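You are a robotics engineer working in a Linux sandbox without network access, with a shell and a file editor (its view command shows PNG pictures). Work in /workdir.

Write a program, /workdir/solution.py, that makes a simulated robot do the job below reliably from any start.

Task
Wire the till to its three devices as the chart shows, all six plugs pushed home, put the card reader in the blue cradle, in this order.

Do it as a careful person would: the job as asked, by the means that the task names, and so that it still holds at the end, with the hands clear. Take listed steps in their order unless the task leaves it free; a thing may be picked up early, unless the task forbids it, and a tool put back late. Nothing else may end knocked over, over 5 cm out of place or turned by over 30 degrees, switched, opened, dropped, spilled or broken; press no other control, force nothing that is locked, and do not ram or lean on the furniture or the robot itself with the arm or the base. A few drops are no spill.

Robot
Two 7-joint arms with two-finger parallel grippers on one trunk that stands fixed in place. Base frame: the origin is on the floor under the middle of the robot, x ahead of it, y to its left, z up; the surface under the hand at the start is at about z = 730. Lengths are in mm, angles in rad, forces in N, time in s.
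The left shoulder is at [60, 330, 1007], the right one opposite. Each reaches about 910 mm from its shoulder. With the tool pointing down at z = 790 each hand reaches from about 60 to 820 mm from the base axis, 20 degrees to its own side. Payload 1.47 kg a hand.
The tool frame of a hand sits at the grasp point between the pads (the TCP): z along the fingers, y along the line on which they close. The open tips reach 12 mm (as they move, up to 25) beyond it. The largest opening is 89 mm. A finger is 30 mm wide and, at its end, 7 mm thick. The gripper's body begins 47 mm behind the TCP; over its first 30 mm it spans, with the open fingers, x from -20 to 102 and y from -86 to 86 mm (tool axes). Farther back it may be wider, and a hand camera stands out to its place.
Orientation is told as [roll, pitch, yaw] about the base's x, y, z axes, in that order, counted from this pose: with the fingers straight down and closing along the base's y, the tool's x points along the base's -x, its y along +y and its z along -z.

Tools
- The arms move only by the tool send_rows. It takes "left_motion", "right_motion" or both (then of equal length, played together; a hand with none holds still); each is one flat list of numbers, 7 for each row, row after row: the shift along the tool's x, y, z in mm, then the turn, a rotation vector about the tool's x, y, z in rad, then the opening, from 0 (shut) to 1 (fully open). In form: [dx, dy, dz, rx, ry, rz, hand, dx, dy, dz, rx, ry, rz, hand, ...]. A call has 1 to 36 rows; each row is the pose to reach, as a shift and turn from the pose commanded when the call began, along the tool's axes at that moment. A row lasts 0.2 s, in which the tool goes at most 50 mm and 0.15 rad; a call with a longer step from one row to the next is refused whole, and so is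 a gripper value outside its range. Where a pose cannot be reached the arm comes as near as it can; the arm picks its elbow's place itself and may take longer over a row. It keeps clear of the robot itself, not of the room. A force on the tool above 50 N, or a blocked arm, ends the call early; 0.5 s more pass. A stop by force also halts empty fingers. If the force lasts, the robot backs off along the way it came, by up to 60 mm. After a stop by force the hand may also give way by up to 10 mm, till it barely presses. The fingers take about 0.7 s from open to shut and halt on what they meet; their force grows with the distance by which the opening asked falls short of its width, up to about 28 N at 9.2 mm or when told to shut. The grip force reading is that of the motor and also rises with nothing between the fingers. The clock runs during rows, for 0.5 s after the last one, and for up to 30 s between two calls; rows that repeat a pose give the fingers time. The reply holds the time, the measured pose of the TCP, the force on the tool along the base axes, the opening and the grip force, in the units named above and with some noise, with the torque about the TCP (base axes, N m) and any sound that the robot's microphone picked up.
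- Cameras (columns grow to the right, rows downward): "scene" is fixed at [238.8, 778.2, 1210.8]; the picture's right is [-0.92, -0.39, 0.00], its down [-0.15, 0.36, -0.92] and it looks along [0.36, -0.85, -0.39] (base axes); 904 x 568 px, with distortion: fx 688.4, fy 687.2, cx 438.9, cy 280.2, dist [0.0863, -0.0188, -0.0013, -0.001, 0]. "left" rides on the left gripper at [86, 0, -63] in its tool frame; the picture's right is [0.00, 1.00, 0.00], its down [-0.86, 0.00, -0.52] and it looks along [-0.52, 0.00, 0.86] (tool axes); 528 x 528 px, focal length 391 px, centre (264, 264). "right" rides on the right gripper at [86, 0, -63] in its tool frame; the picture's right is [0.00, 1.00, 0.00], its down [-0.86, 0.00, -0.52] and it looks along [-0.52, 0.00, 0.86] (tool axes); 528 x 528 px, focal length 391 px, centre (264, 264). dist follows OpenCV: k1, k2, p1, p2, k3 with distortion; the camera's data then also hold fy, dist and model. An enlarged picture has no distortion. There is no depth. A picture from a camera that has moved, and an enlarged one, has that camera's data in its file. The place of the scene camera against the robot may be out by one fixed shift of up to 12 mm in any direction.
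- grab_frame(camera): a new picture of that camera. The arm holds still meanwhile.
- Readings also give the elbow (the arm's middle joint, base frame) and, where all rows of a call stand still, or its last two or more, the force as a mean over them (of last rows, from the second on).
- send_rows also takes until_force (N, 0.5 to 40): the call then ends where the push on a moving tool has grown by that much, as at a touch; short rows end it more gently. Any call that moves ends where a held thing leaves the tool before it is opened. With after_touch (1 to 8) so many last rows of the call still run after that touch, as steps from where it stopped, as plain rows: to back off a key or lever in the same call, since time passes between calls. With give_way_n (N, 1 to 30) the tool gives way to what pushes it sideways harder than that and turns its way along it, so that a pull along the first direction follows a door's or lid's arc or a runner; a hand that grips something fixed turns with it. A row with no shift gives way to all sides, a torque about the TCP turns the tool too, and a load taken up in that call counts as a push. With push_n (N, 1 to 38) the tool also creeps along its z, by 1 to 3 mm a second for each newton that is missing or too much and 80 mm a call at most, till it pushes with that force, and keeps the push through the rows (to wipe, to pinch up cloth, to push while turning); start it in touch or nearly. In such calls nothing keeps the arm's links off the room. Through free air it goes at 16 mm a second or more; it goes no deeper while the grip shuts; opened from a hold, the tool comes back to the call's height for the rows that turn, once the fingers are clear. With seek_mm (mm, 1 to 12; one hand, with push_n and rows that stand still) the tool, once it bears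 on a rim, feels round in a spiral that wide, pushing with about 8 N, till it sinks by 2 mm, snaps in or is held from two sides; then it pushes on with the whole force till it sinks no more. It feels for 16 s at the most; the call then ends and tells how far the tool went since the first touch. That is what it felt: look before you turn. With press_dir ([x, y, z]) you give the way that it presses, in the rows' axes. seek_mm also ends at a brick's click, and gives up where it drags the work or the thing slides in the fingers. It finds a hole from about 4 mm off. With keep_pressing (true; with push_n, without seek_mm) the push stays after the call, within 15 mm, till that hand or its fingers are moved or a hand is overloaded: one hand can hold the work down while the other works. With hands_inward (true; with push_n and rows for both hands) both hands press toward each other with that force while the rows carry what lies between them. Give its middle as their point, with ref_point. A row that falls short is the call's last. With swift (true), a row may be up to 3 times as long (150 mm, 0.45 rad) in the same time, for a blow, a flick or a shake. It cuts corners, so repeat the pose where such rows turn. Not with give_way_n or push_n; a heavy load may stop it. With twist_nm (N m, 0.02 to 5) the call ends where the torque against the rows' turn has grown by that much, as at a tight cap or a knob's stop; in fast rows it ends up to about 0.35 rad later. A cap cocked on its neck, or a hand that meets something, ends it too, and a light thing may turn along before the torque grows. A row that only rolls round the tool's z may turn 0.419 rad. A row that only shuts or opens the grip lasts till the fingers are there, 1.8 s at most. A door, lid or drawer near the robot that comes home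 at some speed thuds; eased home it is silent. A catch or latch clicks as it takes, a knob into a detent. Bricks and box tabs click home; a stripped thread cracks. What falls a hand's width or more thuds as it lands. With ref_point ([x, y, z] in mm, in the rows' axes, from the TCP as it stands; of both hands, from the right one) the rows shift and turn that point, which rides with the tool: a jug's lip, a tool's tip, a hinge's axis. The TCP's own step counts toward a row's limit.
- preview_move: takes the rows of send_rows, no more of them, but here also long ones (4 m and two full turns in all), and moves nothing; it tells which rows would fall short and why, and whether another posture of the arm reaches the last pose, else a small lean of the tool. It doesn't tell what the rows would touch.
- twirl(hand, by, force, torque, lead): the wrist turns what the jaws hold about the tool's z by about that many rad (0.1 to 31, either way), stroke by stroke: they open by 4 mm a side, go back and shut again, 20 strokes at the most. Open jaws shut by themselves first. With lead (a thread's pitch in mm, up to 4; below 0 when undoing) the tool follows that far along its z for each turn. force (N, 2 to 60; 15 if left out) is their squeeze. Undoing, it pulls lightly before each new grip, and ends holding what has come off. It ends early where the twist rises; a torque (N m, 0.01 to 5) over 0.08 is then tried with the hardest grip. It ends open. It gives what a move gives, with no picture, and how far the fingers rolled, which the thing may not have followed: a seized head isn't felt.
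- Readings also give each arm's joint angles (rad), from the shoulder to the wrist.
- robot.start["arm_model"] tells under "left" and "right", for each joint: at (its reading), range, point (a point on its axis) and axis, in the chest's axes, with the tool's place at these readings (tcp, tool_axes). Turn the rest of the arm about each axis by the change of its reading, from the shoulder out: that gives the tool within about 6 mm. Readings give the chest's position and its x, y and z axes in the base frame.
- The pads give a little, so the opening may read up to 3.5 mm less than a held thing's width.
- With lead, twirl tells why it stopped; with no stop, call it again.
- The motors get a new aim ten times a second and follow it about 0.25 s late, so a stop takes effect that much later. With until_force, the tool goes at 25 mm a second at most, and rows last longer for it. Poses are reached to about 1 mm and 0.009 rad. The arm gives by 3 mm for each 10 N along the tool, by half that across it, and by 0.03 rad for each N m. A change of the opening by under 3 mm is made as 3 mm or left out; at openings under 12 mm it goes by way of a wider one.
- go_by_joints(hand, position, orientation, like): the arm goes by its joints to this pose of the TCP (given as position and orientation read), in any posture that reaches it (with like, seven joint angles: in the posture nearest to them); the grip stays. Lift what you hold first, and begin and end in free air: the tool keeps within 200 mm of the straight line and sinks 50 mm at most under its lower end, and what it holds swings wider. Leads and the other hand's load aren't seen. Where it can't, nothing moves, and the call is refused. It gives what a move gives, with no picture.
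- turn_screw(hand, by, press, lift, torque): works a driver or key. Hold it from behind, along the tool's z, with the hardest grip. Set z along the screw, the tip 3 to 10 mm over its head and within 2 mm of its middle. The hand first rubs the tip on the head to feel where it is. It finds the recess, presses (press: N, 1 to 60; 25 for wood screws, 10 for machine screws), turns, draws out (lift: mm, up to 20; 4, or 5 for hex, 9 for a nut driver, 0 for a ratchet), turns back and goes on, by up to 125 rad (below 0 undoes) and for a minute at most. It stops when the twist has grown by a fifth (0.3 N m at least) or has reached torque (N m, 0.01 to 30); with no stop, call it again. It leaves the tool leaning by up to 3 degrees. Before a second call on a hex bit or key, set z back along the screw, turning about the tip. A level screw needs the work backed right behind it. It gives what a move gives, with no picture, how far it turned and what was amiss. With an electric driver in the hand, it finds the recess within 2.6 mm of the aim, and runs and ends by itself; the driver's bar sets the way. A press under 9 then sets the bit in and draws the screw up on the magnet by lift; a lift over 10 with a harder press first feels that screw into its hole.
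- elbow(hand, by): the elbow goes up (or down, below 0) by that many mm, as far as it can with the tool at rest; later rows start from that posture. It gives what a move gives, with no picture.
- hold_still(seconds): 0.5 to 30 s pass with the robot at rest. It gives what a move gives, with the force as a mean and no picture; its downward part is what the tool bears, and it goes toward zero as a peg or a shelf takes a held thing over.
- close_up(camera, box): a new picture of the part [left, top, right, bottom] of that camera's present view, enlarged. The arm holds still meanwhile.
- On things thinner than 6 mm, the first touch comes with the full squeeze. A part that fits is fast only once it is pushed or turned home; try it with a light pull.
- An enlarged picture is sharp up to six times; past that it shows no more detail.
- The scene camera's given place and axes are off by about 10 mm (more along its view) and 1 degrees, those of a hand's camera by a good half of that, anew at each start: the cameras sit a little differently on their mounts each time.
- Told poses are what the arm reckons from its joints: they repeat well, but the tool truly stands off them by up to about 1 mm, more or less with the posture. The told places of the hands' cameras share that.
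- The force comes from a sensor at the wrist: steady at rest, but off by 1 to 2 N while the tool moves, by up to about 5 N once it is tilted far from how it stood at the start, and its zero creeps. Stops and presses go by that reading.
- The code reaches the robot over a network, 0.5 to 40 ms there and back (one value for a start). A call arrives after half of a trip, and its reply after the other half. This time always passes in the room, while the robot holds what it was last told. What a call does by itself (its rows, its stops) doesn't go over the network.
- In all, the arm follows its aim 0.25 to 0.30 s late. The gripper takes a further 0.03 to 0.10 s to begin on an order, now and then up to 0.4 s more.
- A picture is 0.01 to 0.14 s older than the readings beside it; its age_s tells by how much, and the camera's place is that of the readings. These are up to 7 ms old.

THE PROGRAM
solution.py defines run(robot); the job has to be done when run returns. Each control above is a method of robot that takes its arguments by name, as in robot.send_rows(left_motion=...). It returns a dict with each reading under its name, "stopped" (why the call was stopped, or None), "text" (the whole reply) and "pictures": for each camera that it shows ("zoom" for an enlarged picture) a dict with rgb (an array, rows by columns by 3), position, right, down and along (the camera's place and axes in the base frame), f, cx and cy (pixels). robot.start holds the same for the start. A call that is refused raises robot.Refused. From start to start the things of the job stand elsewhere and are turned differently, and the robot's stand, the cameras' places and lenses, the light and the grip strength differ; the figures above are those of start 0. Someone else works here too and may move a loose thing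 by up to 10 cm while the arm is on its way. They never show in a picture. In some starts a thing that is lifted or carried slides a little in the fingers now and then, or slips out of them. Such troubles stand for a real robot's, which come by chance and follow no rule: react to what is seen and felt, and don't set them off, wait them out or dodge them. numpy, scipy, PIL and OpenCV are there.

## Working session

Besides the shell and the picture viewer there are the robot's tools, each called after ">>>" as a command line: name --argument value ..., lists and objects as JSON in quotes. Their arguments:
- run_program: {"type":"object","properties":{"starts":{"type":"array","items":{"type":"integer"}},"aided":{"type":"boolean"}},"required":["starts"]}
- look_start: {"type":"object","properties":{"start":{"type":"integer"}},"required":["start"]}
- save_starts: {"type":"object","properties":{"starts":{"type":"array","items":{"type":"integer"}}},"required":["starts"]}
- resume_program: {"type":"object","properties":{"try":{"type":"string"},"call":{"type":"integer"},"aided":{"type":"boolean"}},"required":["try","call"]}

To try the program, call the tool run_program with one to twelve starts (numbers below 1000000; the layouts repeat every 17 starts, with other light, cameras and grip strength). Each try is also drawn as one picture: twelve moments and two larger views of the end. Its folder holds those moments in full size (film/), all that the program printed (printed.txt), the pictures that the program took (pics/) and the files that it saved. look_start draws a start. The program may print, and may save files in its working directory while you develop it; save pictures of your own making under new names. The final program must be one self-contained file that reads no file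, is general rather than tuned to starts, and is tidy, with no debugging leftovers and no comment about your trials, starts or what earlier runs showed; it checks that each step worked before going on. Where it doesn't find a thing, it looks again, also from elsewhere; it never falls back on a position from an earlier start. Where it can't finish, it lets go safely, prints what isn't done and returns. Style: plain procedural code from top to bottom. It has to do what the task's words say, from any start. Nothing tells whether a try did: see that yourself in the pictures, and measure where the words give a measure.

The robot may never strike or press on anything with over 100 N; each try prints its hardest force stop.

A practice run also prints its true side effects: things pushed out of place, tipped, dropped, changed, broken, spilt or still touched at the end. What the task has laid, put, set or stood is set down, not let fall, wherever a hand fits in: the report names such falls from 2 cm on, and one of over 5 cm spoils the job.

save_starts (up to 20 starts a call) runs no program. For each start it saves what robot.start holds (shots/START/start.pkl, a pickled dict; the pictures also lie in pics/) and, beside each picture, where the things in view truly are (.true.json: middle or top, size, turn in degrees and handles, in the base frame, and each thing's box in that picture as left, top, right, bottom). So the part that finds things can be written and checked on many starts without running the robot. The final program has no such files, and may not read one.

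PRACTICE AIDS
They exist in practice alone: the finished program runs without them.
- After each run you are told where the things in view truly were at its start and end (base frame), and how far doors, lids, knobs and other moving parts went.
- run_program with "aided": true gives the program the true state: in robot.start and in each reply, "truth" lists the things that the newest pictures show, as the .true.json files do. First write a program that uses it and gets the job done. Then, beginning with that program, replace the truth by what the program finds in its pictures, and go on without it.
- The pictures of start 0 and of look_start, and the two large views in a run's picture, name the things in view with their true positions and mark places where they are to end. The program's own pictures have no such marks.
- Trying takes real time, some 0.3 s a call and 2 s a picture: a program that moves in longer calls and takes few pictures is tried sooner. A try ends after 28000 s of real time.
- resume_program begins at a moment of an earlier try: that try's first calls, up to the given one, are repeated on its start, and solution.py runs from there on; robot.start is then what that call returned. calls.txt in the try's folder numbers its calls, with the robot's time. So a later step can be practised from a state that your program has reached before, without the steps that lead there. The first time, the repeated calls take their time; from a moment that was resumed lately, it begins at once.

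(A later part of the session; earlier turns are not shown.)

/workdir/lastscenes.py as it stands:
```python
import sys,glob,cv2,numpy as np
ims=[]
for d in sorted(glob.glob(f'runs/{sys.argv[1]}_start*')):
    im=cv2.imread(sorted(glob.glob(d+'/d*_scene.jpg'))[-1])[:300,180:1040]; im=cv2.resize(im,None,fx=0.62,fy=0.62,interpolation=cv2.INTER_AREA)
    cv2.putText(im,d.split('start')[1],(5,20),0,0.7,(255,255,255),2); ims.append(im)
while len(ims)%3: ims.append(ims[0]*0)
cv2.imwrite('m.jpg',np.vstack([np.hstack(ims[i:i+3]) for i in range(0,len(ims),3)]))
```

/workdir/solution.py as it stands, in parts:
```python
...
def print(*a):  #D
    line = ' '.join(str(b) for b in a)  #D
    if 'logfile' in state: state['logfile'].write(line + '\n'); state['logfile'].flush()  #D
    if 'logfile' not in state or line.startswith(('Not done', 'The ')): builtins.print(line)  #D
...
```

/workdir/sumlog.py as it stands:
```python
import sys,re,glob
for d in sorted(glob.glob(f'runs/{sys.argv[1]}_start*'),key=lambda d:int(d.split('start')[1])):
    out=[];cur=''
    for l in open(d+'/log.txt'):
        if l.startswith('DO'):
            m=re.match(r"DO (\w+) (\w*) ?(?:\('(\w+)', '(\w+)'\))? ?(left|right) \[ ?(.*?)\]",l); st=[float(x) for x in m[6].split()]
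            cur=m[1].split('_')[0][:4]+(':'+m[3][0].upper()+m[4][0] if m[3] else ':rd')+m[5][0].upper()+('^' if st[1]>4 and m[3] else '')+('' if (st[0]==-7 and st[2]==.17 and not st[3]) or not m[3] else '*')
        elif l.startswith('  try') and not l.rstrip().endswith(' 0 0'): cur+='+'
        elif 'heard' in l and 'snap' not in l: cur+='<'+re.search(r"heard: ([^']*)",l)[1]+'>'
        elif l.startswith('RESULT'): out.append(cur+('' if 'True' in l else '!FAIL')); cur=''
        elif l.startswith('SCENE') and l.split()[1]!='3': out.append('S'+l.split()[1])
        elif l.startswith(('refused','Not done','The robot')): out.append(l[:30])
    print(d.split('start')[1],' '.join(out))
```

```bash
cd /workdir && python sumlog.py 021 && python lastscenes.py 021
```

```text
101 shif:rdR shif:YtL shif:YsR inse:RtL inse:RcR inse:YtR inse:YsR shif:BtL inse:BpL inse:BtR crad:rdR!FAIL crad:rdR
102 shif:YtL shif:RtR inse:BtL inse:BpL inse:YsR inse:YtL inse:RcR inse:RtL crad:rdR
103 shif:YsL inse:RtR inse:RcR inse:YtL inse:BtR inse:BpL inse:YsR crad:rdR
104 shif:rdR inse:RtL shif:RcR shif:YsL inse:RcR inse:YtL inse:YsR pull:BpL* inse:BpL inse:BtL crad:rdR
105 inse:BpL shif:BtL shif:YtR pull:RtL* shif:YsR* inse:RtR inse:RcR shif:YsL inse:YtR inse:BtR inse:YsR crad:rdR
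109 shif:rdR shif:YtL shif:BtL inse:BpL inse:RcR shif:YsL inse:RtR inse:BtL inse:YtR inse:YsR crad:rdR
110 shif:rdR shif:RtL inse:RtR inse:BpL shif:RcR shif:YsL inse:RcR inse:YtL inse:BtL inse:YsR crad:rdR
113 shif:rdR shif:RcR shif:YsL inse:RtR inse:RcR inse:YtR inse:YsR pull:BpL* pull:BtL* inse:BtL inse:BpL crad:rdR
120 inse:RcR shif:BtR pull:YtL* shif:YtR shif:YsL inse:RtR inse:YtL inse:BtR inse:BpL inse:YsR crad:rdR
123 shif:rdR inse:BpL shif:BtR shif:RcR shif:YsL inse:RtR inse:RcR inse:YtL inse:BtR inse:YsR crad:rdR
132 shif:rdR shif:RtL inse:RcR shif:YtL inse:BpL inse:BtL pull:YsR* inse:YsR inse:YtL inse:RtL crad:rdR
133 inse:BpL pull:YsR* shif:RtL inse:YtL inse:BtL shif:RcR* inse:YsR inse:RcR inse:RtL crad:rdR
```

View /workdir/m.jpg

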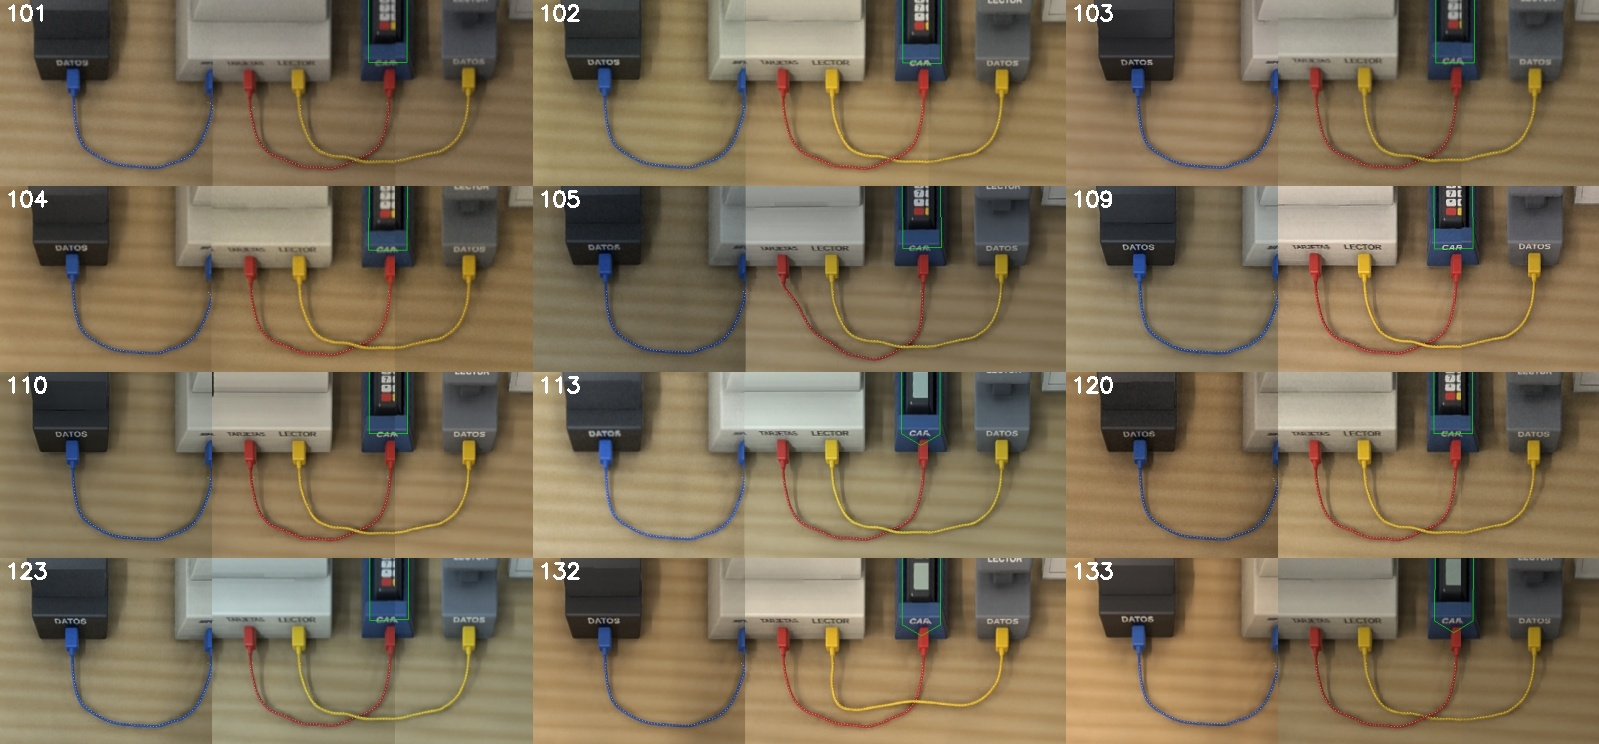

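```bash
cd /workdir && cp -r src src_v8 && cat src/c_camera.py src/d_sockets.py
```

```text
# ---------------------------------------------------------------- cameras

def mounted(pose, fix):
    """A camera's told pose with its mounting error (mm, mrad) taken out."""
    return nudged(pose, np.r_[fix[:3], fix[3:6] / 1000])


def as_view(hand, picture):
    left, _, right = np.linalg.svd(np.array([picture["right"], picture["down"], picture["along"]]).T)
    rgb = picture["rgb"].astype(np.float32)
    return {"hand": hand, "rgb": rgb, "grey": rgb.mean(axis=2), "redness": rgb[..., 0] - rgb[..., 1],
            "f": picture["f"], "centre": np.array([picture["cx"], picture["cy"]]) - 0.5,
            "told": (np.array(picture["position"], float), left @ right)}


def look(hand, spot=None, size=None):
    """A picture from a hand at rest; with `spot`, an enlarged one of `size` mm round that point."""
    act("hold_still", seconds=0.5)
    if spot is None:
        return as_view(hand, state["robot"].grab_frame(camera=hand)["pictures"][hand])
    lens = state["lens"][hand]
    pose = mounted(compose(tool_pose(hand), (CAMERA_PLACE, CAMERA_AXES)), state["camera_fix"][hand])
    limit = min(lens["rgb"].shape[:2])
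    half = min(lens["f"] * size / 2 / np.linalg.norm(spot - pose[0]), limit / 2)
    middle = np.clip(pixels(lens, spot, pose), half, limit - half)
    box = np.round(np.r_[middle - half, middle + half]).clip(0, limit).tolist()
    return as_view(hand, state["robot"].close_up(camera=hand, box=box)["pictures"]["zoom"])


def looking_at(target, distance, elevation, yaw):
    """The tool pose whose camera looks down at a point."""
    axes = tool_axes(yaw, np.arctan2(CAMERA_AXES[2, 2], -CAMERA_AXES[0, 2]) - elevation)
    return target - axes @ (distance * CAMERA_AXES[:, 2] + CAMERA_PLACE), axes


def camera_pose(view):
    return mounted(view["told"], state["camera_fix"][view["hand"]])


def pixels(view, points, pose=None):
    place, axes = pose or camera_pose(view)
    local = (points - place) @ axes
    return view["centre"] + view["f"] * local[..., :2] / np.maximum(local[..., 2:], 1.0)


def rays(view, spots):
    flat = (spots - view["centre"]) / view["f"]
    return unit(np.concatenate([flat, np.ones_like(flat[..., :1])], axis=-1) @ camera_pose(view)[1].T)


def along_sight(view, point, height):
    """The shift along the camera's line of sight that takes a point to this height."""
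    sight = point - camera_pose(view)[0]
    return sight * (height - point[2]) / sight[2]


def sample(image, spots):
    spots = spots.astype(np.float32)
    return cv2.remap(image, spots[..., 0], spots[..., 1], cv2.INTER_LINEAR)


def in_picture(view, spots, margin=2):
    return np.all((spots >= margin) & (spots < np.array(view["rgb"].shape[1::-1]) - 1 - margin), axis=-1)


def finger_outline(view, fix):
    """Ends and outward normals of the fingers' edges in the picture."""
    pose = mounted((CAMERA_PLACE, CAMERA_AXES), fix)
    ends = pixels(view, np.concatenate([FINGER_EDGES, FINGER_EDGES * [1, -1, 1]]), pose)
    inner = pixels(view, np.repeat([[3.0, 46.0, 0.0], [3.0, -46.0, 0.0]], len(FINGER_EDGES), axis=0), pose)
    normals = unit(ends[:, 1] - ends[:, 0])[:, ::-1] * [1, -1]
    return ends, normals * np.sign(np.sum(normals * (ends.mean(axis=1) - inner), axis=1))[:, None]


def rough_mounting(view, backdrop):
    """The camera's shift that puts the fingers' outline between dark and bright."""
    def contrast(fix):
        ends, normals = finger_outline(view, fix)
        outside, inside = (sample(backdrop, np.clip(ends + side * normals[:, None], 0, len(backdrop) - 1)) for side in (7, -7))
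        return np.log((outside + 20) / (inside + 20)).sum()

    shifts = itertools.product(np.arange(-16.0, 17, 2), np.arange(-16.0, 17, 2), np.arange(-24.0, 25, 3))
    return max((np.r_[shift, np.zeros(4)] for shift in shifts), key=contrast)


def calibrate_camera(views):
    """Mounting error of a hand camera from where the open fingers stand in its pictures, or None."""
    brightest = np.sort([view["grey"] for view in views], axis=0)[-2:].mean(axis=0)
    brightest = cv2.GaussianBlur(brightest, (0, 0), 0.7)
    fix = rough_mounting(views[0], cv2.GaussianBlur(brightest, (0, 0), 3.0))
    for reach in (16, 10, 6, 5):
        ends, normals = finger_outline(views[0], fix)
        steps = np.arange(-reach, reach, 0.25)
        found = []
        for edge, ((start, end), normal) in enumerate(zip(ends, normals)):
            lines = np.linspace(start, end, int(np.linalg.norm(end - start) / 2) + 2)[:, None] + steps[:, None] * normal
            profiles = sample(brightest, np.clip(lines, 0, len(brightest) - 1))
            slopes = ndimage.gaussian_filter1d(profiles, 2.5, axis=1, order=1)
            peaks = np.argmax(slopes / (ndimage.minimum_filter1d(profiles, 17, axis=1) + 15), axis=1)
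            for line, slope, peak in zip(lines, slopes, peaks):
                if slope[peak] > 0.5 and 10 < peak < len(steps) - 11 and in_picture(views[0], line[peak], 4):
                    weights = np.maximum(slope[peak - 10:peak + 11] - 0.3 * slope[peak], 0)
                    found.append([edge, *(weights @ line[peak - 10:peak + 11] / weights.sum())])
        if len(found) < 30:
            return None
        edges, spots = np.array(found)[:, 0].astype(int), np.array(found)[:, 1:]

        def misfit(trial):
            ends, normals = finger_outline(views[0], trial)
            across = np.sum((spots - ends[edges, 0]) * normals[edges], axis=1) - trial[6]
            return np.r_[across, trial / [4, 4, 8, 8, 8, 8, 0.2] * reach / 25]

        fix = least_squares(misfit, fix, loss="soft_l1", f_scale=reach / 25).x
    return fix[:6] if np.sum(np.abs(misfit(fix)) < 0.5) > 90 and np.abs(fix).max() < 45 else None


# ---------------------------------------------------------------- sockets

def socket_layers(colour, across, up, blur):
    """Shares of hole, rim and face at these offsets from a socket's middle."""
    lead = LEADS[colour]
    distance = box_distance(np.stack([across, up], axis=-1), np.array(lead["hole"]) / 2, lead["corner"])
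    hole, within_rim = special.ndtr(-distance / blur), special.ndtr((SOCKET_RIM - distance) / blur)
    return np.stack([hole, within_rim - hole, 1 - within_rim], axis=-1)


def socket_patch(colour, step, margin):
    half = np.round((np.array(LEADS[colour]["hole"]) / 2 + margin) / step).astype(int)
    return np.meshgrid(np.arange(-half[0], half[0] + 1) * step, np.arange(-half[1], half[1] + 1) * step)


def socket_templates(colour, step, blur, margin):
    """The socket's look on a dark, a grey and a light face."""
    layers = socket_layers(colour, *socket_patch(colour, step, margin), blur)
    return [(layers @ [0, 1, face]).astype(np.float32) for face in (0.1, 0.45, 1.1)]


def likeness(image, template, grain):
    """Normalised correlation round each pixel; contrast below `grain` counts for little."""
    size = template.shape[::-1]
    kernel = template - template.mean()
    spread = cv2.blur(image * image, size) - cv2.blur(image, size) ** 2
    product = cv2.filter2D(image, -1, kernel / np.linalg.norm(kernel))
    return product / np.sqrt(template.size * (np.maximum(spread, 0) + grain ** 2))


def face_grid(x, across, up):
    return np.stack(np.broadcast_arrays(x, across[None, :], up[:, None]), axis=-1)


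def find_till(views):
    """Sweep an upright plane through the room for the till's three sockets; gives the middle one's place."""
    step = 1.25
    across, up = np.arange(-500, 760, step), np.arange(725, 785, step)
    templates = {colour: socket_templates(colour, step, 0.8, 4.0)[-1] for colour in LEADS}
    best_score, best_place = 0.0, None
    for x in np.arange(520, 840, 3.0):
        scores = {colour: np.zeros((len(up), len(across))) for colour in LEADS}
        for view in views:
            seen = np.flatnonzero(in_picture(view, pixels(view, face_grid(x, across, up[[len(up) // 2]])))[0])
            if len(seen) > 40:
                part = slice(seen[0], seen[-1])
                strip = sample(view["grey"], pixels(view, face_grid(x, across[part], up)))
                for colour in LEADS:
                    scores[colour][:, part] += np.maximum(likeness(strip, templates[colour], 5.0), 0) ** 6
        together = np.prod([np.roll(scores[colour], -round(SOCKET_ROW[colour, "till"] / step), axis=1) for colour in LEADS], axis=0)
        row, column = np.unravel_index(together.argmax(), together.shape)
        if together[row, column] > best_score:
            best_score, best_place = together[row, column], np.array([x, across[column], up[row]])
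    print('till', best_place, round(best_score ** (1 / 3), 2))  #D
    return best_place if best_score > 0.5 else None


def socket_misfit(view, colour, middle):
    """What a socket's pattern at this place leaves unexplained in a picture."""
    across, up = socket_patch(colour, 0.2, 2.0)
    spots = pixels(view, middle + across[..., None] * Y + up[..., None] * Z)
    pixel = np.linalg.norm(middle - camera_pose(view)[0]) / view["f"]
    values = ndimage.map_coordinates(view["grey"], spots.reshape(-1, 2).T[::-1], order=1, mode="nearest", output=float)
    layers = socket_layers(colour, across, up, 0.1 + 0.7 * pixel).reshape(-1, 3)
    levels = np.linalg.lstsq(layers, values, rcond=None)[0]
    return (values - layers @ levels) / (np.linalg.norm(values - values.mean()) + 100)


def find_socket(views, colour, guess, depth_spread):
    """A socket's middle, within some mm of the guess, from the pictures that show it; or None."""
    step = 0.2
    offsets = np.arange(-16, 16, step)
    near = np.abs(offsets) < 7
    grid = face_grid(guess[0], guess[1] + offsets, guess[2] + offsets)
    shown, places = [], []
    for view in views:
        blur = 0.2 + 0.7 * np.linalg.norm(guess - camera_pose(view)[0]) / view["f"]
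        face = sample(view["grey"], pixels(view, grid))
        scores = np.max([likeness(face, template, 3.0) for template in socket_templates(colour, step, blur, 2.0)], axis=0)
        scores *= near[:, None] & near & in_picture(view, pixels(view, grid), 10)
        if scores.max() > 0.7:
            shown.append(view)
            places.append(grid[np.unravel_index(scores.argmax(), scores.shape)])
    if not shown:
        return None
    start = np.median(places, axis=0)

    def misfit(shift):
        return np.r_[np.concatenate([socket_misfit(view, colour, start + shift) for view in shown]), 0.03 * shift[0] / depth_spread]

    fit = least_squares(misfit, np.zeros(3), xtol=1e-3, ftol=1e-5, max_nfev=20)
    print('socket', colour, (start + fit.x).round(2), (start + fit.x - guess).round(2), len(shown), round(float(np.sqrt(2 * fit.cost / len(shown))), 2))  #D
    return start + fit.x


def find_devices():
    """Look along the counter with both hands, set their cameras right and find the row of sockets."""
    views = {hand: [] for hand in SIDE}
    for distance, elevation, reach in ((350, 0.68, 680), (300, 0.85, 720)):
        for hand in SIDE:
            for y, yaw in ((330, 0.15), (200, -0.3), (120, 0.2), (30, -0.35)):
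                target = np.array([reach, 80 + SIDE[hand] * y, 780])
                travel(hand, looking_at(target, distance, elevation, SIDE[hand] * yaw))
                views[hand].append(look(hand))
            state["lens"][hand], state["camera_fix"][hand] = views[hand][0], calibrate_camera(views[hand])
            print('fix', hand, np.round(state["camera_fix"][hand], 2))  #D
        if any(fix is None for fix in state["camera_fix"].values()):
            continue
        every = views["left"] + views["right"]
        middle = find_till(every)
        if middle is None:
            continue
        offsets = {colour: SOCKET_ROW[colour, "till"] * Y for colour in LEADS}
        found = {colour: find_socket(every, colour, middle + offsets[colour], 5.0) for colour in LEADS}
        if all(place is not None for place in found.values()):
            middle = np.mean([found[colour] - offsets[colour] for colour in LEADS], axis=0)
            state["origin"] = middle - SOCKET_HEIGHT * Z
            state["table"] = state["origin"][2]
            state["sockets"] = {socket: middle + offset * Y for socket, offset in SOCKET_ROW.items()}
            return True
    return False
```

```bash
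cd /workdir && cat build.sh && wc -l src/*.py && cat src/e_things.py
```

```text
#!/bin/bash
cd /workdir
if [ "$1" = final ]; then cat src/[a-h]_*.py | grep -v '#D$' > solution.py; else cat src/[a-y]_*.py > solution.py; fi
python -c "import ast;ast.parse(open('solution.py').read())" && wc -l solution.py
  109 src/a_head.py
  139 src/b_arms.py
  116 src/c_camera.py
  123 src/d_sockets.py
  202 src/e_things.py
  229 src/f_scene.py
  104 src/g_a_grips.py
  188 src/g_b_order.py
  103 src/g_c_plugs.py
  108 src/g_d_reader.py
  467 src/h_do.py
   47 src/y_debug.py
 1935 total
# ---------------------------------------------------------------- plugs, cables and the reader

def table_grid(low, high, step, height):
    """Points on a level plane; rows run along x, columns along y."""
    xs, ys = np.arange(low[0], high[0], step), np.arange(low[1], high[1], step)
    return np.stack(np.broadcast_arrays(xs[:, None], ys[None, :], state["table"] + height), axis=-1)


def balanced(view):
    """Red, green and blue of a picture as shares of the table's own colour."""
    if "balanced" not in view:
        view["balanced"] = cv2.GaussianBlur(view["rgb"], (0, 0), 0.6) / state["wood"][view["hand"]]
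    return np.moveaxis(view["balanced"], 2, 0)


def tint(view, colour):
    """How much of a lead's colour each pixel holds, and which pixels have that colour."""
    red, green, blue = balanced(view)
    if colour == "yellow":
        return green - blue, (green - blue > 0.3 * green + 0.04) & (green > 0.72 * red)
    if colour == "red":
        return red - green, (red - green > 0.3 * red + 0.03) & (blue < 0.85 * red)
    return blue - 1.25 * red, blue - 2.3 * red > 0.08


def plug_distance(colour, local):
    """Signed distance from a plug's body with its sleeve and the start of its cable."""
    body = box_distance(local, np.array([PLUG_LENGTH, LEADS[colour]["width"], PLUG_HEIGHT]) / 2, PLUG_ROUNDING)
    behind, off_axis = -local[..., 0] - PLUG_LENGTH / 2, np.hypot(local[..., 1], local[..., 2])
    sleeve = np.maximum(off_axis - 4.1 + 0.12 * behind, np.maximum(-behind, behind - SLEEVE_LENGTH))
    cable = np.maximum(off_axis - 2.0, np.maximum(-behind, behind - 2 * SLEEVE_LENGTH))
    return np.minimum(body, np.minimum(sleeve, cable))


def passing(colour, pose, origin, directions):
    """How far each ray passes from the plug's surface, and at which point in the plug's own frame."""
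    origin, directions = (origin - pose[0]) @ pose[1], directions @ pose[1]
    nearest = (np.array([-5.0, 0, 0]) - origin) @ directions.T
    points = origin + (nearest[:, None] + np.arange(-24.0, 25.0))[..., None] * directions[:, None]
    distances = plug_distance(colour, points)
    return distances.min(axis=1), points[np.arange(len(points)), distances.argmin(axis=1)]


def colour_edges(view, colour, middle):
    """Outline, to a part of a pixel, of what has a lead's colour near this point."""
    strength, mask = tint(view, colour)
    per_mm = view["f"] / np.linalg.norm(middle - camera_pose(view)[0])
    near = np.hypot(*(np.indices(mask.shape) - pixels(view, middle)[::-1, None, None])) < 20 * per_mm
    if not (mask & near).any():
        return None
    full = np.percentile(strength[mask & near], 70)
    mask = (strength > 0.4 * full) & cv2.dilate(mask.astype(np.uint8), np.ones((7, 7))).astype(bool)
    outlines = cv2.findContours(mask.astype(np.uint8), cv2.RETR_LIST, cv2.CHAIN_APPROX_NONE)[0]
    spots = np.concatenate([outline[:, 0] for outline in outlines if len(outline) > 15] + [np.zeros((0, 2), int)])
    spots = spots[(np.linalg.norm(spots - pixels(view, middle), axis=1) < 40 * per_mm) & in_picture(view, spots, 5)]
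    spots = spots[::len(spots) // 400 + 1]
    if len(spots) < 20:
        return None
    smooth = cv2.GaussianBlur(mask.astype(np.float32), (0, 0), 1.5)
    inward = unit(np.stack(np.gradient(smooth)[::-1], axis=-1)[spots[:, 1], spots[:, 0]])
    steps = np.linspace(-1, 1, 17) * np.clip(0.7 * per_mm, 2.0, 4.0)
    rise = np.gradient(sample(strength.astype(np.float32), spots[:, None] + steps[:, None] * inward[:, None]), axis=1)
    weights = np.maximum(rise - 0.4 * rise.max(axis=1, keepdims=True), 0) + 1e-9
    sharp = rise.sum(axis=1) > 0.4 * full
    return (spots + (weights @ steps / weights.sum(axis=1))[:, None] * inward)[sharp] if sharp.sum() > 20 else None


def fit_plug(view, colour, guess, spread, flanks=True):
    """A plug's pose from its outline, and the share of the outline that was seen.

    The columns of `spread` are the shifts and turns, in the plug's axes, by which the guess may be out.
    The flanks are left out where the fingers shade them.
    """
    spots = colour_edges(view, colour, guess[0])
    if spots is None:
        return guess, 0.0
    origin, directions = camera_pose(view)[0], rays(view, spots)
    pixel = np.linalg.norm(guess[0] - origin) / view["f"]
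    fine = 0.1 + 0.35 * pixel
    step = np.zeros(6)
    for gate in (6.0, 3.0, 0.5 + 2 * fine):
        gap, local = passing(colour, nudged(guess, spread @ step), origin, directions)
        used = (np.abs(gap) < gate) & (local[:, 0] > -PLUG_LENGTH / 2 - SLEEVE_LENGTH - 1)
        used &= flanks | (np.abs(local[:, 1]) < LEADS[colour]["width"] / 2 - PLUG_ROUNDING)
        if used.sum() < 15:
            return guess, 0.0
        weight = np.sqrt(30 / used.sum()) / fine

        def misfit(trial):
            gaps = passing(colour, nudged(guess, spread @ trial), origin, directions[used])[0]
            return np.r_[weight * gaps / (1 + (3 * gaps / gate) ** 2) ** 0.25, trial]

        step = least_squares(misfit, step, xtol=1e-3, ftol=1e-3, max_nfev=20).x
    pose = nudged(guess, spread @ step)
    gap, local = passing(colour, pose, origin, directions)
    on_body = spots[(np.abs(gap) < 2.5 * fine) & (local[:, 0] > -PLUG_LENGTH / 2)] - pixels(view, pose[0])
    sectors = np.floor(np.arctan2(on_body[:, 1], on_body[:, 0]) / np.pi * 10)
    return pose, len(np.unique(sectors)) / 20


def aim_plug(view, colour, middle):
    """The way a plug lying near this point points: its sleeve and cable are behind it, nothing is ahead."""
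    half = LEADS[colour]["width"] / 2
    inside = [(x, y, 1) for x in (-12, 0, 12) for y in (2.5 - half, half - 2.5)] + [(x, 0, 2) for x in (-19, -23, -27, -31)]
    outside = [(x, y, -1) for x in (-10, 0, 10) for y in (-half - 6, half + 6)] + [(25, y, -1) for y in (-5, 0, 5)]
    probes = np.array(inside + outside + [(-26, -9, -1), (-26, 9, -1)], float)
    mask = cv2.GaussianBlur(tint(view, colour)[1].astype(np.float32), (0, 0), 0.7)
    poses = [(middle + [dx, dy, 0], axes) for axes in map(turned, np.radians(np.arange(-180, 180, 10)))
             for dx in (-4, -2, 0, 2, 4) for dy in (-4, -2, 0, 2, 4)]
    points = np.array([place + (probes * [1, 1, 0]) @ axes.T for place, axes in poses])
    scores = sample(mask, pixels(view, points)) @ probes[:, 2]
    return poses[scores.argmax()], scores.max() / probes[:, 2].clip(0).sum()


def hidden(view, points, boxes, margin):
    """Which points lie in or behind one of the boxes, as the camera sees them."""
    covered = np.zeros(view["rgb"].shape[:2], np.uint8)
    for pose, half in boxes:
        corners = pose[0] + (np.array(list(itertools.product((-1, 1), repeat=3))) * (half + margin)) @ pose[1].T
        cv2.fillConvexPoly(covered, cv2.convexHull(np.clip(pixels(view, corners), -9999, 9999).astype(np.int32)), 1)
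    return sample(covered, pixels(view, points)) > 0


def find_plugs(view, colour, low, high, covers):
    """All plugs of a colour that lie on this part of the table, the plainest first."""
    grid = table_grid(low, high, 1.0, PLUG_HEIGHT / 2)
    mask = (sample(tint(view, colour)[1].astype(np.float32), pixels(view, grid)) > 0.5) & ~hidden(view, grid, covers, 1.0)
    depth = cv2.distanceTransform(cv2.morphologyEx(mask.astype(np.uint8), cv2.MORPH_CLOSE, np.ones((7, 7))), cv2.DIST_L2, 5)
    cores, count = ndimage.label(depth > 5.0)
    found = []
    for label in range(1, count + 1):
        core = cores == label
        if 15 < core.sum() < 1200:
            guess, shape = aim_plug(view, colour, grid[core].mean(axis=0))
            if shape > 0.4:
                pose, seen = fit_plug(view, colour, guess, np.diag([4, 4, 1.0, 0.03, 0.05, 0.25]))
                if seen > 0.4 and shape + seen > 1.1:
                    found.append({"colour": colour, "pose": pose, "score": shape + seen})
    return sorted(found, key=lambda plug: -plug["score"])


@functools.cache
def reader_zones(step):
    """The screen, the white keys and the coloured keys: what to look at, a grid on the reader's top and its pattern."""
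    top = np.stack(np.meshgrid(np.arange(-55, 56, step), np.arange(-25.5, 26, step), READER_SIZE[2] / 2, indexing="ij"), axis=-1)[:, :, 0]

    def field(x, y, half=(5.5, 7.1)):
        return 200 * special.ndtr(-box_distance(top[..., :2] - [x, y], np.array(half), 2.0) / 0.6)

    white = sum(field(x, y) - 0.4 * field(x, y, (3.5, 2.5)) for x in (1.5, -10.9, -23.3, -35.7) for y in (-15.8, 0.0, 15.8))
    coloured = field(-48.1, 15.8) + 0.25 * field(-48.1, 0.0) - 0.6 * field(-48.1, -15.8)
    along = top[:, 0, 0]
    zones = [("grey", along > 9, field(31.8, 0.0, (18.6, 22.8))), ("grey", (along > -42) & (along < 9), white), ("redness", along < -38, coloured)]
    return [(layer, top[rows], pattern[rows]) for layer, rows, pattern in zones]


def reader_misfits(view, poses, step, blur):
    """For each zone, how what is seen at each pose differs from the pattern, apart from contrast and an even glare."""
    places, axes = (np.array(part) for part in zip(*poses))
    misfits = []
    for layer, grid, pattern in reader_zones(step):
        points = grid.reshape(-1, 3)
        spots = pixels(view, places[:, None] + points @ axes.transpose(0, 2, 1))
        seen = ndimage.map_coordinates(view[layer], spots.transpose(2, 0, 1)[::-1], order=1, mode="nearest", output=float)
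        both = np.r_[seen.reshape(-1, *pattern.shape), pattern[None]]
        both = ndimage.gaussian_filter(both, (0, blur / step, blur / step)).reshape(len(both), -1)
        glare = np.linalg.qr(points)[0]
        both -= both @ glare @ glare.T
        both /= np.sqrt(np.sum(both ** 2 + 4, axis=1, keepdims=True))
        misfits.append(both[:-1] - both[-1])
    return misfits


def fit_reader(view, guesses, spread):
    """The reader's pose, refined from the best of some guesses that may be out by `spread`; or None."""
    rough = sum(np.sum(misfit ** 2, axis=1) for misfit in reader_misfits(view, guesses, 3.0, 1.5))
    for guess in (guesses[number] for number in np.argsort(rough)[:4] if rough[number] < 3.0):
        step = np.zeros(6)
        for blur in (2.0, 0.8):
            def misfit(trial):
                return np.r_[np.hstack(reader_misfits(view, [nudged(guess, trial * spread)], 1.0, blur))[0], 0.03 * trial]

            step = least_squares(misfit, step, xtol=1e-3, ftol=1e-4, max_nfev=20).x
        pose = nudged(guess, step * spread)
        print('  reader', pose[0].round(1), round(heading(pose[1][:, 0]), 2), pose[1][:2, 2].round(2), round(rough.min(), 2), [round(float(np.sum(zone ** 2)), 2) for zone in reader_misfits(view, [pose], 1.0, 0.8)])  #D
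        if all(np.sum(zone ** 2) < 0.65 for zone in reader_misfits(view, [pose], 1.0, 0.8)):
            return pose
    return None


def find_reader(view):
    """The reader lying face up on the counter or on something there, traced from its green key; or None."""
    red, green, blue = balanced(view)
    _, _, sizes, middles = cv2.connectedComponentsWithStats(((green > 1.6 * red) & (green > blue)).astype(np.uint8))
    camera, guesses = camera_pose(view)[0], []
    for area, ray in zip(sizes[1:, cv2.CC_STAT_AREA], rays(view, middles[1:])):
        for height in READER_SIZE[2] + np.arange(0.0, 70.0, 10.0):
            distance = (state["table"] + height - camera[2]) / ray[2]
            if distance > 0 and 30 < area * (distance / view["f"]) ** 2 / -ray[2] < 400:
                turns = [turned(yaw, pitch) for yaw in np.radians(np.arange(0, 360, 5)) for pitch in (0.0, -0.25, 0.25)]
                guesses += [(camera + distance * ray - axes @ [-48.1, -15.8, READER_SIZE[2] / 2], axes) for axes in turns]
    return fit_reader(view, guesses, np.array([4, 4, 5, 0.1, 0.1, 0.1])) if guesses else None
```

```bash
cd /workdir && ./build.sh final && cat > lint.py <<'EOF'
import ast, sys, builtins, re
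src=open('solution.py').read()
tree=ast.parse(src)
# module-level names
defs={}
for n in tree.body:
    if isinstance(n,(ast.FunctionDef,ast.ClassDef)): defs[n.name]=n.lineno
    elif isinstance(n,ast.Assign):
        for t in n.targets:
            for m in ast.walk(t):
                if isinstance(m,ast.Name): defs[m.id]=n.lineno
    elif isinstance(n,(ast.Import,ast.ImportFrom)):
        for a in n.names: defs[(a.asname or a.name).split('.')[0]]=n.lineno
loads={}
for m in ast.walk(tree):
    if isinstance(m,ast.Name) and isinstance(m.ctx,ast.Load): loads[m.id]=loads.get(m.id,0)+1
for k,l in defs.items():
    if k not in loads and k!='run': print('unused global',k,l)
# per function
for f in ast.walk(tree):
    if isinstance(f,ast.FunctionDef):
        st={};ld=set()
        for a in f.args.args+f.args.kwonlyargs: st[a.arg]=f.lineno
        for m in ast.walk(f):
            if isinstance(m,ast.Name):
                if isinstance(m.ctx,ast.Load): ld.add(m.id)
                else: st.setdefault(m.id,m.lineno)
            if isinstance(m,ast.ExceptHandler) and m.name: st.setdefault(m.name,m.lineno)
        for k,l in st.items():
            if k not in ld and k!='_': print('unused local',f.name,k,l)
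# undefined
allstores=set(defs)|set(dir(builtins))
for f in tree.body:
    loc=set()
    for m in ast.walk(f):
        if isinstance(m,ast.Name) and not isinstance(m.ctx,ast.Load): loc.add(m.id)
        if isinstance(m,ast.arg): loc.add(m.arg)
        if isinstance(m,ast.FunctionDef): loc.add(m.name)
        if isinstance(m,ast.ExceptHandler) and m.name: loc.add(m.name)
    for m in ast.walk(f):
        if isinstance(m,ast.Name) and isinstance(m.ctx,ast.Load) and m.id not in loc and m.id not in allstores: print('undefined',m.id,m.lineno)
lines=src.split('\n')
print('max len',max(map(len,lines)), 'over 140:',sum(len(l)>140 for l in lines),'over 120',sum(len(l)>120 for l in lines))
for i,l in enumerate(lines):
    if l.rstrip()!=l: print('trailing ws',i+1)
for m in re.finditer(r'\n{4,}',src): print('blank run at',src[:m.start()].count('\n')+1)
for i,l in enumerate(lines):
    if (l.startswith('def ') or l.startswith('# ---') or l.startswith('@') or l.startswith('class ')) and not (lines[i-1].startswith('@')) and not (lines[i-1]=='' and (lines[i-2]=='' or lines[i-2].startswith('# ---'))): print('spacing',i+1,l[:50])
print([ (i+1,l.strip()) for i,l in enumerate(lines) if 'print(' in l or 'open(' in l or '#D' in l])
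print(repr(src[-80:]))
EOF
python lint.py; grep -n '#' solution.py | grep -v '# ---' | head -80
```

```text
1861 solution.py
unused local swing refusal 223
unused local own_trouble before 1066
unused local plan_insert scene 1232
max len 147 over 140: 6 over 120 60
spacing 684 # ------------------------------------------------
spacing 1021 def sketched(pose):
[(1226, 'def in_the_open(pose):'), (1279, 'if in_the_open(spot):'), (1849, 'print("Not done: the till\'s sockets were not found.")'), (1851, 'print("The robot refused a move:", refusal)'), (1857, 'print(f"Not done: the {colour} plug is not home in the {device}.")'), (1859, 'print("Not done: the card reader is not in its cradle.")'), (1861, 'print("The till is wired and the card reader lies in its cradle.")')]
'e():\n        print("The till is wired and the card reader lies in its cradle.")\n'
16:# The leads as the chart shows them: the device each one serves, its plugs and its sockets.
23:# The devices stand in a row with their sockets toward the robot: mm to the left of the till's middle socket.
29:# The room the devices take, from the table under the till's middle socket: depth, left, height (from, to).
31:    (0, 200, -112, 112, 0, 49), (33, 200, -108, 108, 0, 133),                                   # till
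32:    (0, 150, 235, 345, 0, 49), (28, 150, 237, 343, 0, 130),                                     # printer
33:    (0, 22, -258, -172, 0, 50), (0, 165, -257, -173, 0, 38), (154, 165, -257, -173, 0, 43),     # cradle
34:    (0, 92, -384, -306, 0, 47), (31, 97, -379, -311, 0, 141),                                   # scanner
36:# The goods at both ends of the free stretch of counter, and the boards that lean behind it.
40:POCKET = np.array([88.0, 0.0, 6.0])  # the floor of the cradle's pocket, from its socket
53:# Straight pieces of one open finger's outline in the tool frame; the other is its mirror image.
1016:# Moves are thought through on a sketch of the counter in complex numbers, from the origin. An end of
1017:# a lead is (middle, direction); a layout has the end for each of SOCKETS; `under` holds the pairs
1018:# (lower, upper) of leads that cross; a step is (which end, where to, whether it is lifted). Costs are
1019:# in about the effort of moving a plug once more.
1613:        # The face tells how far ahead the plug really is; a picture's error lies along the line of sight.
```

```bash
cd /workdir && sed -n 205,250p solution.py; echo ......; sed -n 676,690p solution.py; echo ......; sed -n 1010,1110p solution.py; echo ......; sed -n 1222,1260p solution.py; grep -n 'own_trouble\|plan_insert' solution.py; awk 'length>140{print FILENAME":"FNR": "$0}' solution.py
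```

```text
    rise = max(state["table"] + TRAVEL_HEIGHT - pose[0][2], 0.0)
    return shifted(pose, np.array([-0.5 * rise, 0.0, rise]))


def swing(hand, pose, wrist=None):
    """Bring an empty hand to a pose from above, by its joints."""
    if tool_pose(hand)[0][2] < state["table"] + TRAVEL_HEIGHT - 10:
        move(hand, overhead(tool_pose(hand)))
    above, now = overhead(pose), joint_angles(hand)[6]
    postures = [solve_arm(hand, above, side) for side in ((-2.5, 2.5) if wrist is None else (wrist,))]
    joints = min(postures, key=lambda posture: posture[1] + 0.1 * abs(posture[0][6] - now))[0]
    orientation = Rotation.from_matrix(above[1] @ TOOL_DOWN).as_euler("xyz")
    for detour in (False, True):
        try:
            if detour:
                move(hand, (resting_place(hand), tool_pose(hand)[1]))
            act("go_by_joints", hand=hand, position=above[0].tolist(), orientation=orientation.tolist(), like=joints.tolist())
            break
        except state["robot"].Refused as refusal:
            if detour:
                return False
    return move(hand, pose)


def resting_place(hand):
    return np.array([320.0, SIDE[hand] * 520.0, 1060.0])


def rest(hand):
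    """Take a hand out of the way, without unwinding its wrist."""
    if np.linalg.norm(tool_pose(hand)[0] - resting_place(hand)) > 20:
        wrist = np.sign(joint_angles(hand)[6])
        swing(hand, (resting_place(hand), tool_axes(SIDE[hand] * (0.63 - 0.4 * wrist))), 2.5 * wrist)


def travel(hand, pose, wrist=None):
    """Bring an empty hand to a pose, fingers wide open, with the other hand out of its way."""
    rest("left" if hand == "right" else "right")
    state["busy"], state["opening"][hand] = hand, FULL_OPENING
    return swing(hand, pose, wrist)


# ---------------------------------------------------------------- cameras

def mounted(pose, fix):
    """A camera's told pose with its mounting error (mm, mrad) taken out."""
......
    camera, guesses = camera_pose(view)[0], []
    for area, ray in zip(sizes[1:, cv2.CC_STAT_AREA], rays(view, middles[1:])):
        for height in READER_SIZE[2] + np.arange(0.0, 70.0, 10.0):
            distance = (state["table"] + height - camera[2]) / ray[2]
            if distance > 0 and 30 < area * (distance / view["f"]) ** 2 / -ray[2] < 400:
                turns = [turned(yaw, pitch) for yaw in np.radians(np.arange(0, 360, 5)) for pitch in (0.0, -0.25, 0.25)]
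                guesses += [(camera + distance * ray - axes @ [-48.1, -15.8, READER_SIZE[2] / 2], axes) for axes in turns]
    return fit_reader(view, guesses, np.array([4, 4, 5, 0.1, 0.1, 0.1])) if guesses else None
# ---------------------------------------------------------------- what lies where

def fixed_boxes(extents):
    extents = np.array(extents, float)
    return [((state["origin"] + (low + high) / 2, np.eye(3)), (high - low) / 2) for low, high in zip(extents[:, ::2], extents[:, 1::2])]


......
    """The plan with the best of these grips for bringing a thing through the poses, or None."""
    plans = [{"grip": grip, "cost": carry_cost(grip, poses, boxes)} for grip in grips]
    return min((plan for plan in plans if np.isfinite(plan["cost"])), key=lambda plan: plan["cost"], default=None)


# ---------------------------------------------------------------- the order of the work
# Moves are thought through on a sketch of the counter in complex numbers, from the origin. An end of
# a lead is (middle, direction); a layout has the end for each of SOCKETS; `under` holds the pairs
# (lower, upper) of leads that cross; a step is (which end, where to, whether it is lifted). Costs are
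# in about the effort of moving a plug once more.

def sketched(pose):
    return complex(*np.round(pose[0] - state["origin"])[:2]), complex(*np.round(pose[1][:2, 0], 2))


@functools.cache
def seat(index):
    return complex(-PLUG_LENGTH / 2, SOCKET_ROW[SOCKETS[index]]), 1 + 0j


def on_axis(end, *lengths):
    return end[0] + end[1] * np.array(lengths)


def gap(points, others):
    return np.abs(np.subtract.outer(points, others)).min()


def bent_cable(length, ends):
    """The curve that a springy cable takes between two plugs; it grows where it would not reach."""
    first, last = (on_axis(end, -25)[0] for end in ends)
    share = (np.arange(50) + 0.5) / 50
    headings = np.pi + np.angle(ends[0][1]) * (1 - share) + (np.pi + np.angle(ends[1][1])) * share
    waves = np.array([share * (1 - share), share * (1 - share) * (1 - 2 * share)])
    for _ in range(8):
        links = np.exp(1j * headings) * max(length, 1.15 * abs(last - first)) / len(share)
        miss, slopes = last - first - links.sum(), waves @ (1j * links)
        change = np.linalg.lstsq([slopes.real, slopes.imag], [miss.real, miss.imag], rcond=None)[0] @ waves
        headings += change / max(1.0, 2 * np.abs(change).max())
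    return first + np.cumsum(links) + miss * share


def sketch_course(lead, ends):
    """Points along a lead from tip to tip: as it was seen, or else as it is likely to lie."""
    if (lead, ends) not in state["courses"]:
        state["courses"][lead, ends] = bent_cable(LEADS[SOCKETS[2 * lead][0]]["cable"], ends)
    return np.r_[on_axis(ends[0], 24, 12, 0, -9, -17), state["courses"][lead, ends], on_axis(ends[1], -17, -9, 0, 12, 24)]


def bars(end, index):
    """Whether a loose plug takes the room that the hand needs before a socket."""
    points = on_axis(end, -25, 0, 25) - seat(index)[0]
    return np.any((np.abs(points.imag) < 42) & (points.real > -85))


@functools.cache
def own_trouble(index, before, after):
    """What a move of one end of a lead costs for that lead itself."""
    lead, goal, mate = index // 2, after[index % 2], after[1 - index % 2]
    mate_seated = mate == seat(index ^ 1)
    stretch = abs(on_axis(goal, -25)[0] - on_axis(mate, -25)[0]) / LEADS[SOCKETS[index][0]]["cable"]
    span = (after[0][0] - after[1][0]).imag
    overhang = FREE_STRETCH[0, 0] - sketch_course(lead, after).real.min()
    return (np.interp(stretch, [0.78, 0.92, 1.0, 1.5], [0, 0.7, 2.0, 6.0]) * (1 + 5 * mate_seated) + np.interp(span, [-40, 60, 130], [5.0, 1.2, 0])
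            + max(overhang, 0) / 150 + 4 * (goal == seat(index) and not mate_seated and bars(mate, index)))


@functools.cache
def mutual_trouble(index, before, after, lifted, other, their_ends, beneath):
    """What may go wrong with another lead when one end moves, and whether the two cross afterwards."""
    start, goal = before[index % 2], after[index % 2]
    old, new, theirs = sketch_course(index // 2, before), sketch_course(index // 2, after), sketch_course(other, their_ends)
    loose = [end for number, end in enumerate(their_ends) if end != seat(2 * other + number)]
    corners = [on_axis(start, -20)[0]] + [complex(min(end[0].real, -75) - 20, end[0].imag) for end in (start, goal)] + [on_axis(goal, -20)[0]]
    way = np.interp(np.linspace(0, 3, 50), [0, 0.5, 2.5, 3], corners)
    passes_over = gap(way, theirs) < 8
    cost = np.interp(gap(on_axis(start, -15, 0), theirs), [22, 45], [1.0 * lifted, 0])
    cost += np.interp(gap(on_axis(goal, -15, 0), theirs), [18, 30], [1.0, 0])
    swept = np.r_[old, new[::-1], way[::-1]] if index % 2 == 0 else np.r_[old, way, new[::-1]]
    for end in loose:
        if abs(np.angle((swept - end[0]) * np.roll(swept - end[0], 1).conj()).sum()) > 3:
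            passes_over |= gap(end[0], way) < 60
            cost += np.interp(gap(end[0], way), [20, 45], [2.0, 3.0])
        else:
            nearness = [np.interp(gap(on_axis(end, -15, 0, 20), course), [5, 35], [2.5, 0]) for course in (np.r_[new, way], old)]
            cost += max(nearness[0] - 0.7 * nearness[1], 0)
        cost += 4 * (bars(end, index) if goal == seat(index) else gap(on_axis(end, -25, 0, 25), on_axis(goal, -25, 0, 25)) < 40)
    if not lifted:
        cost += np.interp(gap(np.linspace(start[0], goal[0], 12)[5:], theirs), [12, 30], [1.0 + 2 * beneath, 0])
    elif beneath:
        must_part = SOCKETS[index][0] == "blue" or SOCKETS[2 * other][0] == "blue"
        buried = np.interp(gap(on_axis(start, 12, -10, -30), theirs), [15, 50], [1, 0])
        cost += 0.7 + buried * (8 - 2 * len(loose)) + passes_over * (10 if must_part else 2 + 1.5 * len(loose))
    crossing = gap(new, theirs) < 12
    return cost + 0.2 * crossing * len(loose), crossing


def after_step(layout, under, step):
    """The trouble that a step brings, and the layout and crossings that it leaves."""
    index, goal, lifted = step
    lead, moved = index // 2, layout[:index] + (goal,) + layout[index + 1:]
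......
            break
    return found


def in_the_open(pose):
    """Whether a plug left at this pose is clear of the devices and of the counter's edges."""
    place = pose[0] - state["origin"]
    return FREE_STRETCH[0, 0] + 45 < place[0] < -65 and FREE_STRETCH[0, 1] + 70 < place[1] < FREE_STRETCH[1, 1] - 70


def plan_insert(scene, plug, home):
    firm = [grip for grip in plug["grips"] if grip["style"][0] < 0]
    plan = cheapest(firm, [shifted(home, np.array([-70, 0, 25])), home], fixed_boxes(DEVICE_BOXES + BORDER_BOXES))
    return plan and dict(plan, do=insert_plug, thing=plug)


def plan_shift(scene, plug, spot):
    """Lay a plug down elsewhere: out of the way, turned round or within the other hand's reach."""
    plan = cheapest(plug["grips"][:6], [spot], obstacles(scene, plug))
    return plan and dict(plan, do=shift_plug, thing=plug, spot=spot)


def plan_pull(scene, plug, spot):
    """Draw a plug that the fingers cannot get at into the open by its cable, as far as that stays slack."""
    mates = [rear(seated_pose(socket)) for socket in state["seated"] if socket[0] == plug["colour"]]
    plans, whole = [], spot[0] - plug["pose"][0]
    for grip in plug["cable grips"]:
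        pose = compose(grip["tool"], grip["hold"])
        for share in (1.0, 0.75, 0.5):
            draw = share * whole
            if (all(np.linalg.norm(pose[0] + draw - mate) < 0.88 * grip["beyond"] for mate in mates)
                    and pose[0][0] + draw[0] > state["origin"][0] + FREE_STRETCH[0, 0] + 10):
                cost = carry_cost(grip, [shifted(pose, draw / 2), shifted(pose, draw)], obstacles(scene, plug)) + 8 * (1 - share)
                plans.append({"do": pull_plug, "thing": plug, "grip": grip, "spot": shifted(plug["pose"], draw), "cost": cost})
                break
    return min((plan for plan in plans if np.isfinite(plan["cost"])), key=lambda plan: plan["cost"], default=None)


def add_steps(sketch, scene, plug):
1066:def own_trouble(index, before, after):
1112:    total = own_trouble(index, before, after)
1191:    own_trouble.cache_clear()
1232:def plan_insert(scene, plug, home):
1283:    if not plan_insert(scene, plug, home):
1286:        sketch["ready"][index, seat(index), True] = plan_insert, plug, home
1398:        plan = plan_insert(scene, dict(plug, grips=plug_grips(scene, plug)), seated_pose(socket))
solution.py:635:     zones = [("grey", along > 9, field(31.8, 0.0, (18.6, 22.8))), ("grey", (along > -42) & (along < 9), white), ("redness", along < -38, coloured)]
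solution.py:888:     shown = {colour: mapped(lambda view: sample(tint(view, colour)[1].astype(np.float32), pixels(view, grid))) * ~covered for colour in LEADS}
solution.py:1073:     return (np.interp(stretch, [0.78, 0.92, 1.0, 1.5], [0, 0.7, 2.0, 6.0]) * (1 + 5 * mate_seated) + np.interp(span, [-40, 60, 130], [5.0, 1.2, 0])
solution.py:1083:     corners = [on_axis(start, -20)[0]] + [complex(min(end[0].real, -75) - 20, end[0].imag) for end in (start, goal)] + [on_axis(goal, -20)[0]]
solution.py:1383:     options = [(carry_cost(grip, [shifted(pocket_pose(grip), np.array(shift)) for shift in ([-165, 0, 26], [0, 0, 26], [0, 0, 0])], boxes), grip)
solution.py:1821:     tugged = {socket for socket in state["seated"] if "pop" in state["heard"] or (state["caught"] and socket[0] == plan["thing"].get("colour"))}
```

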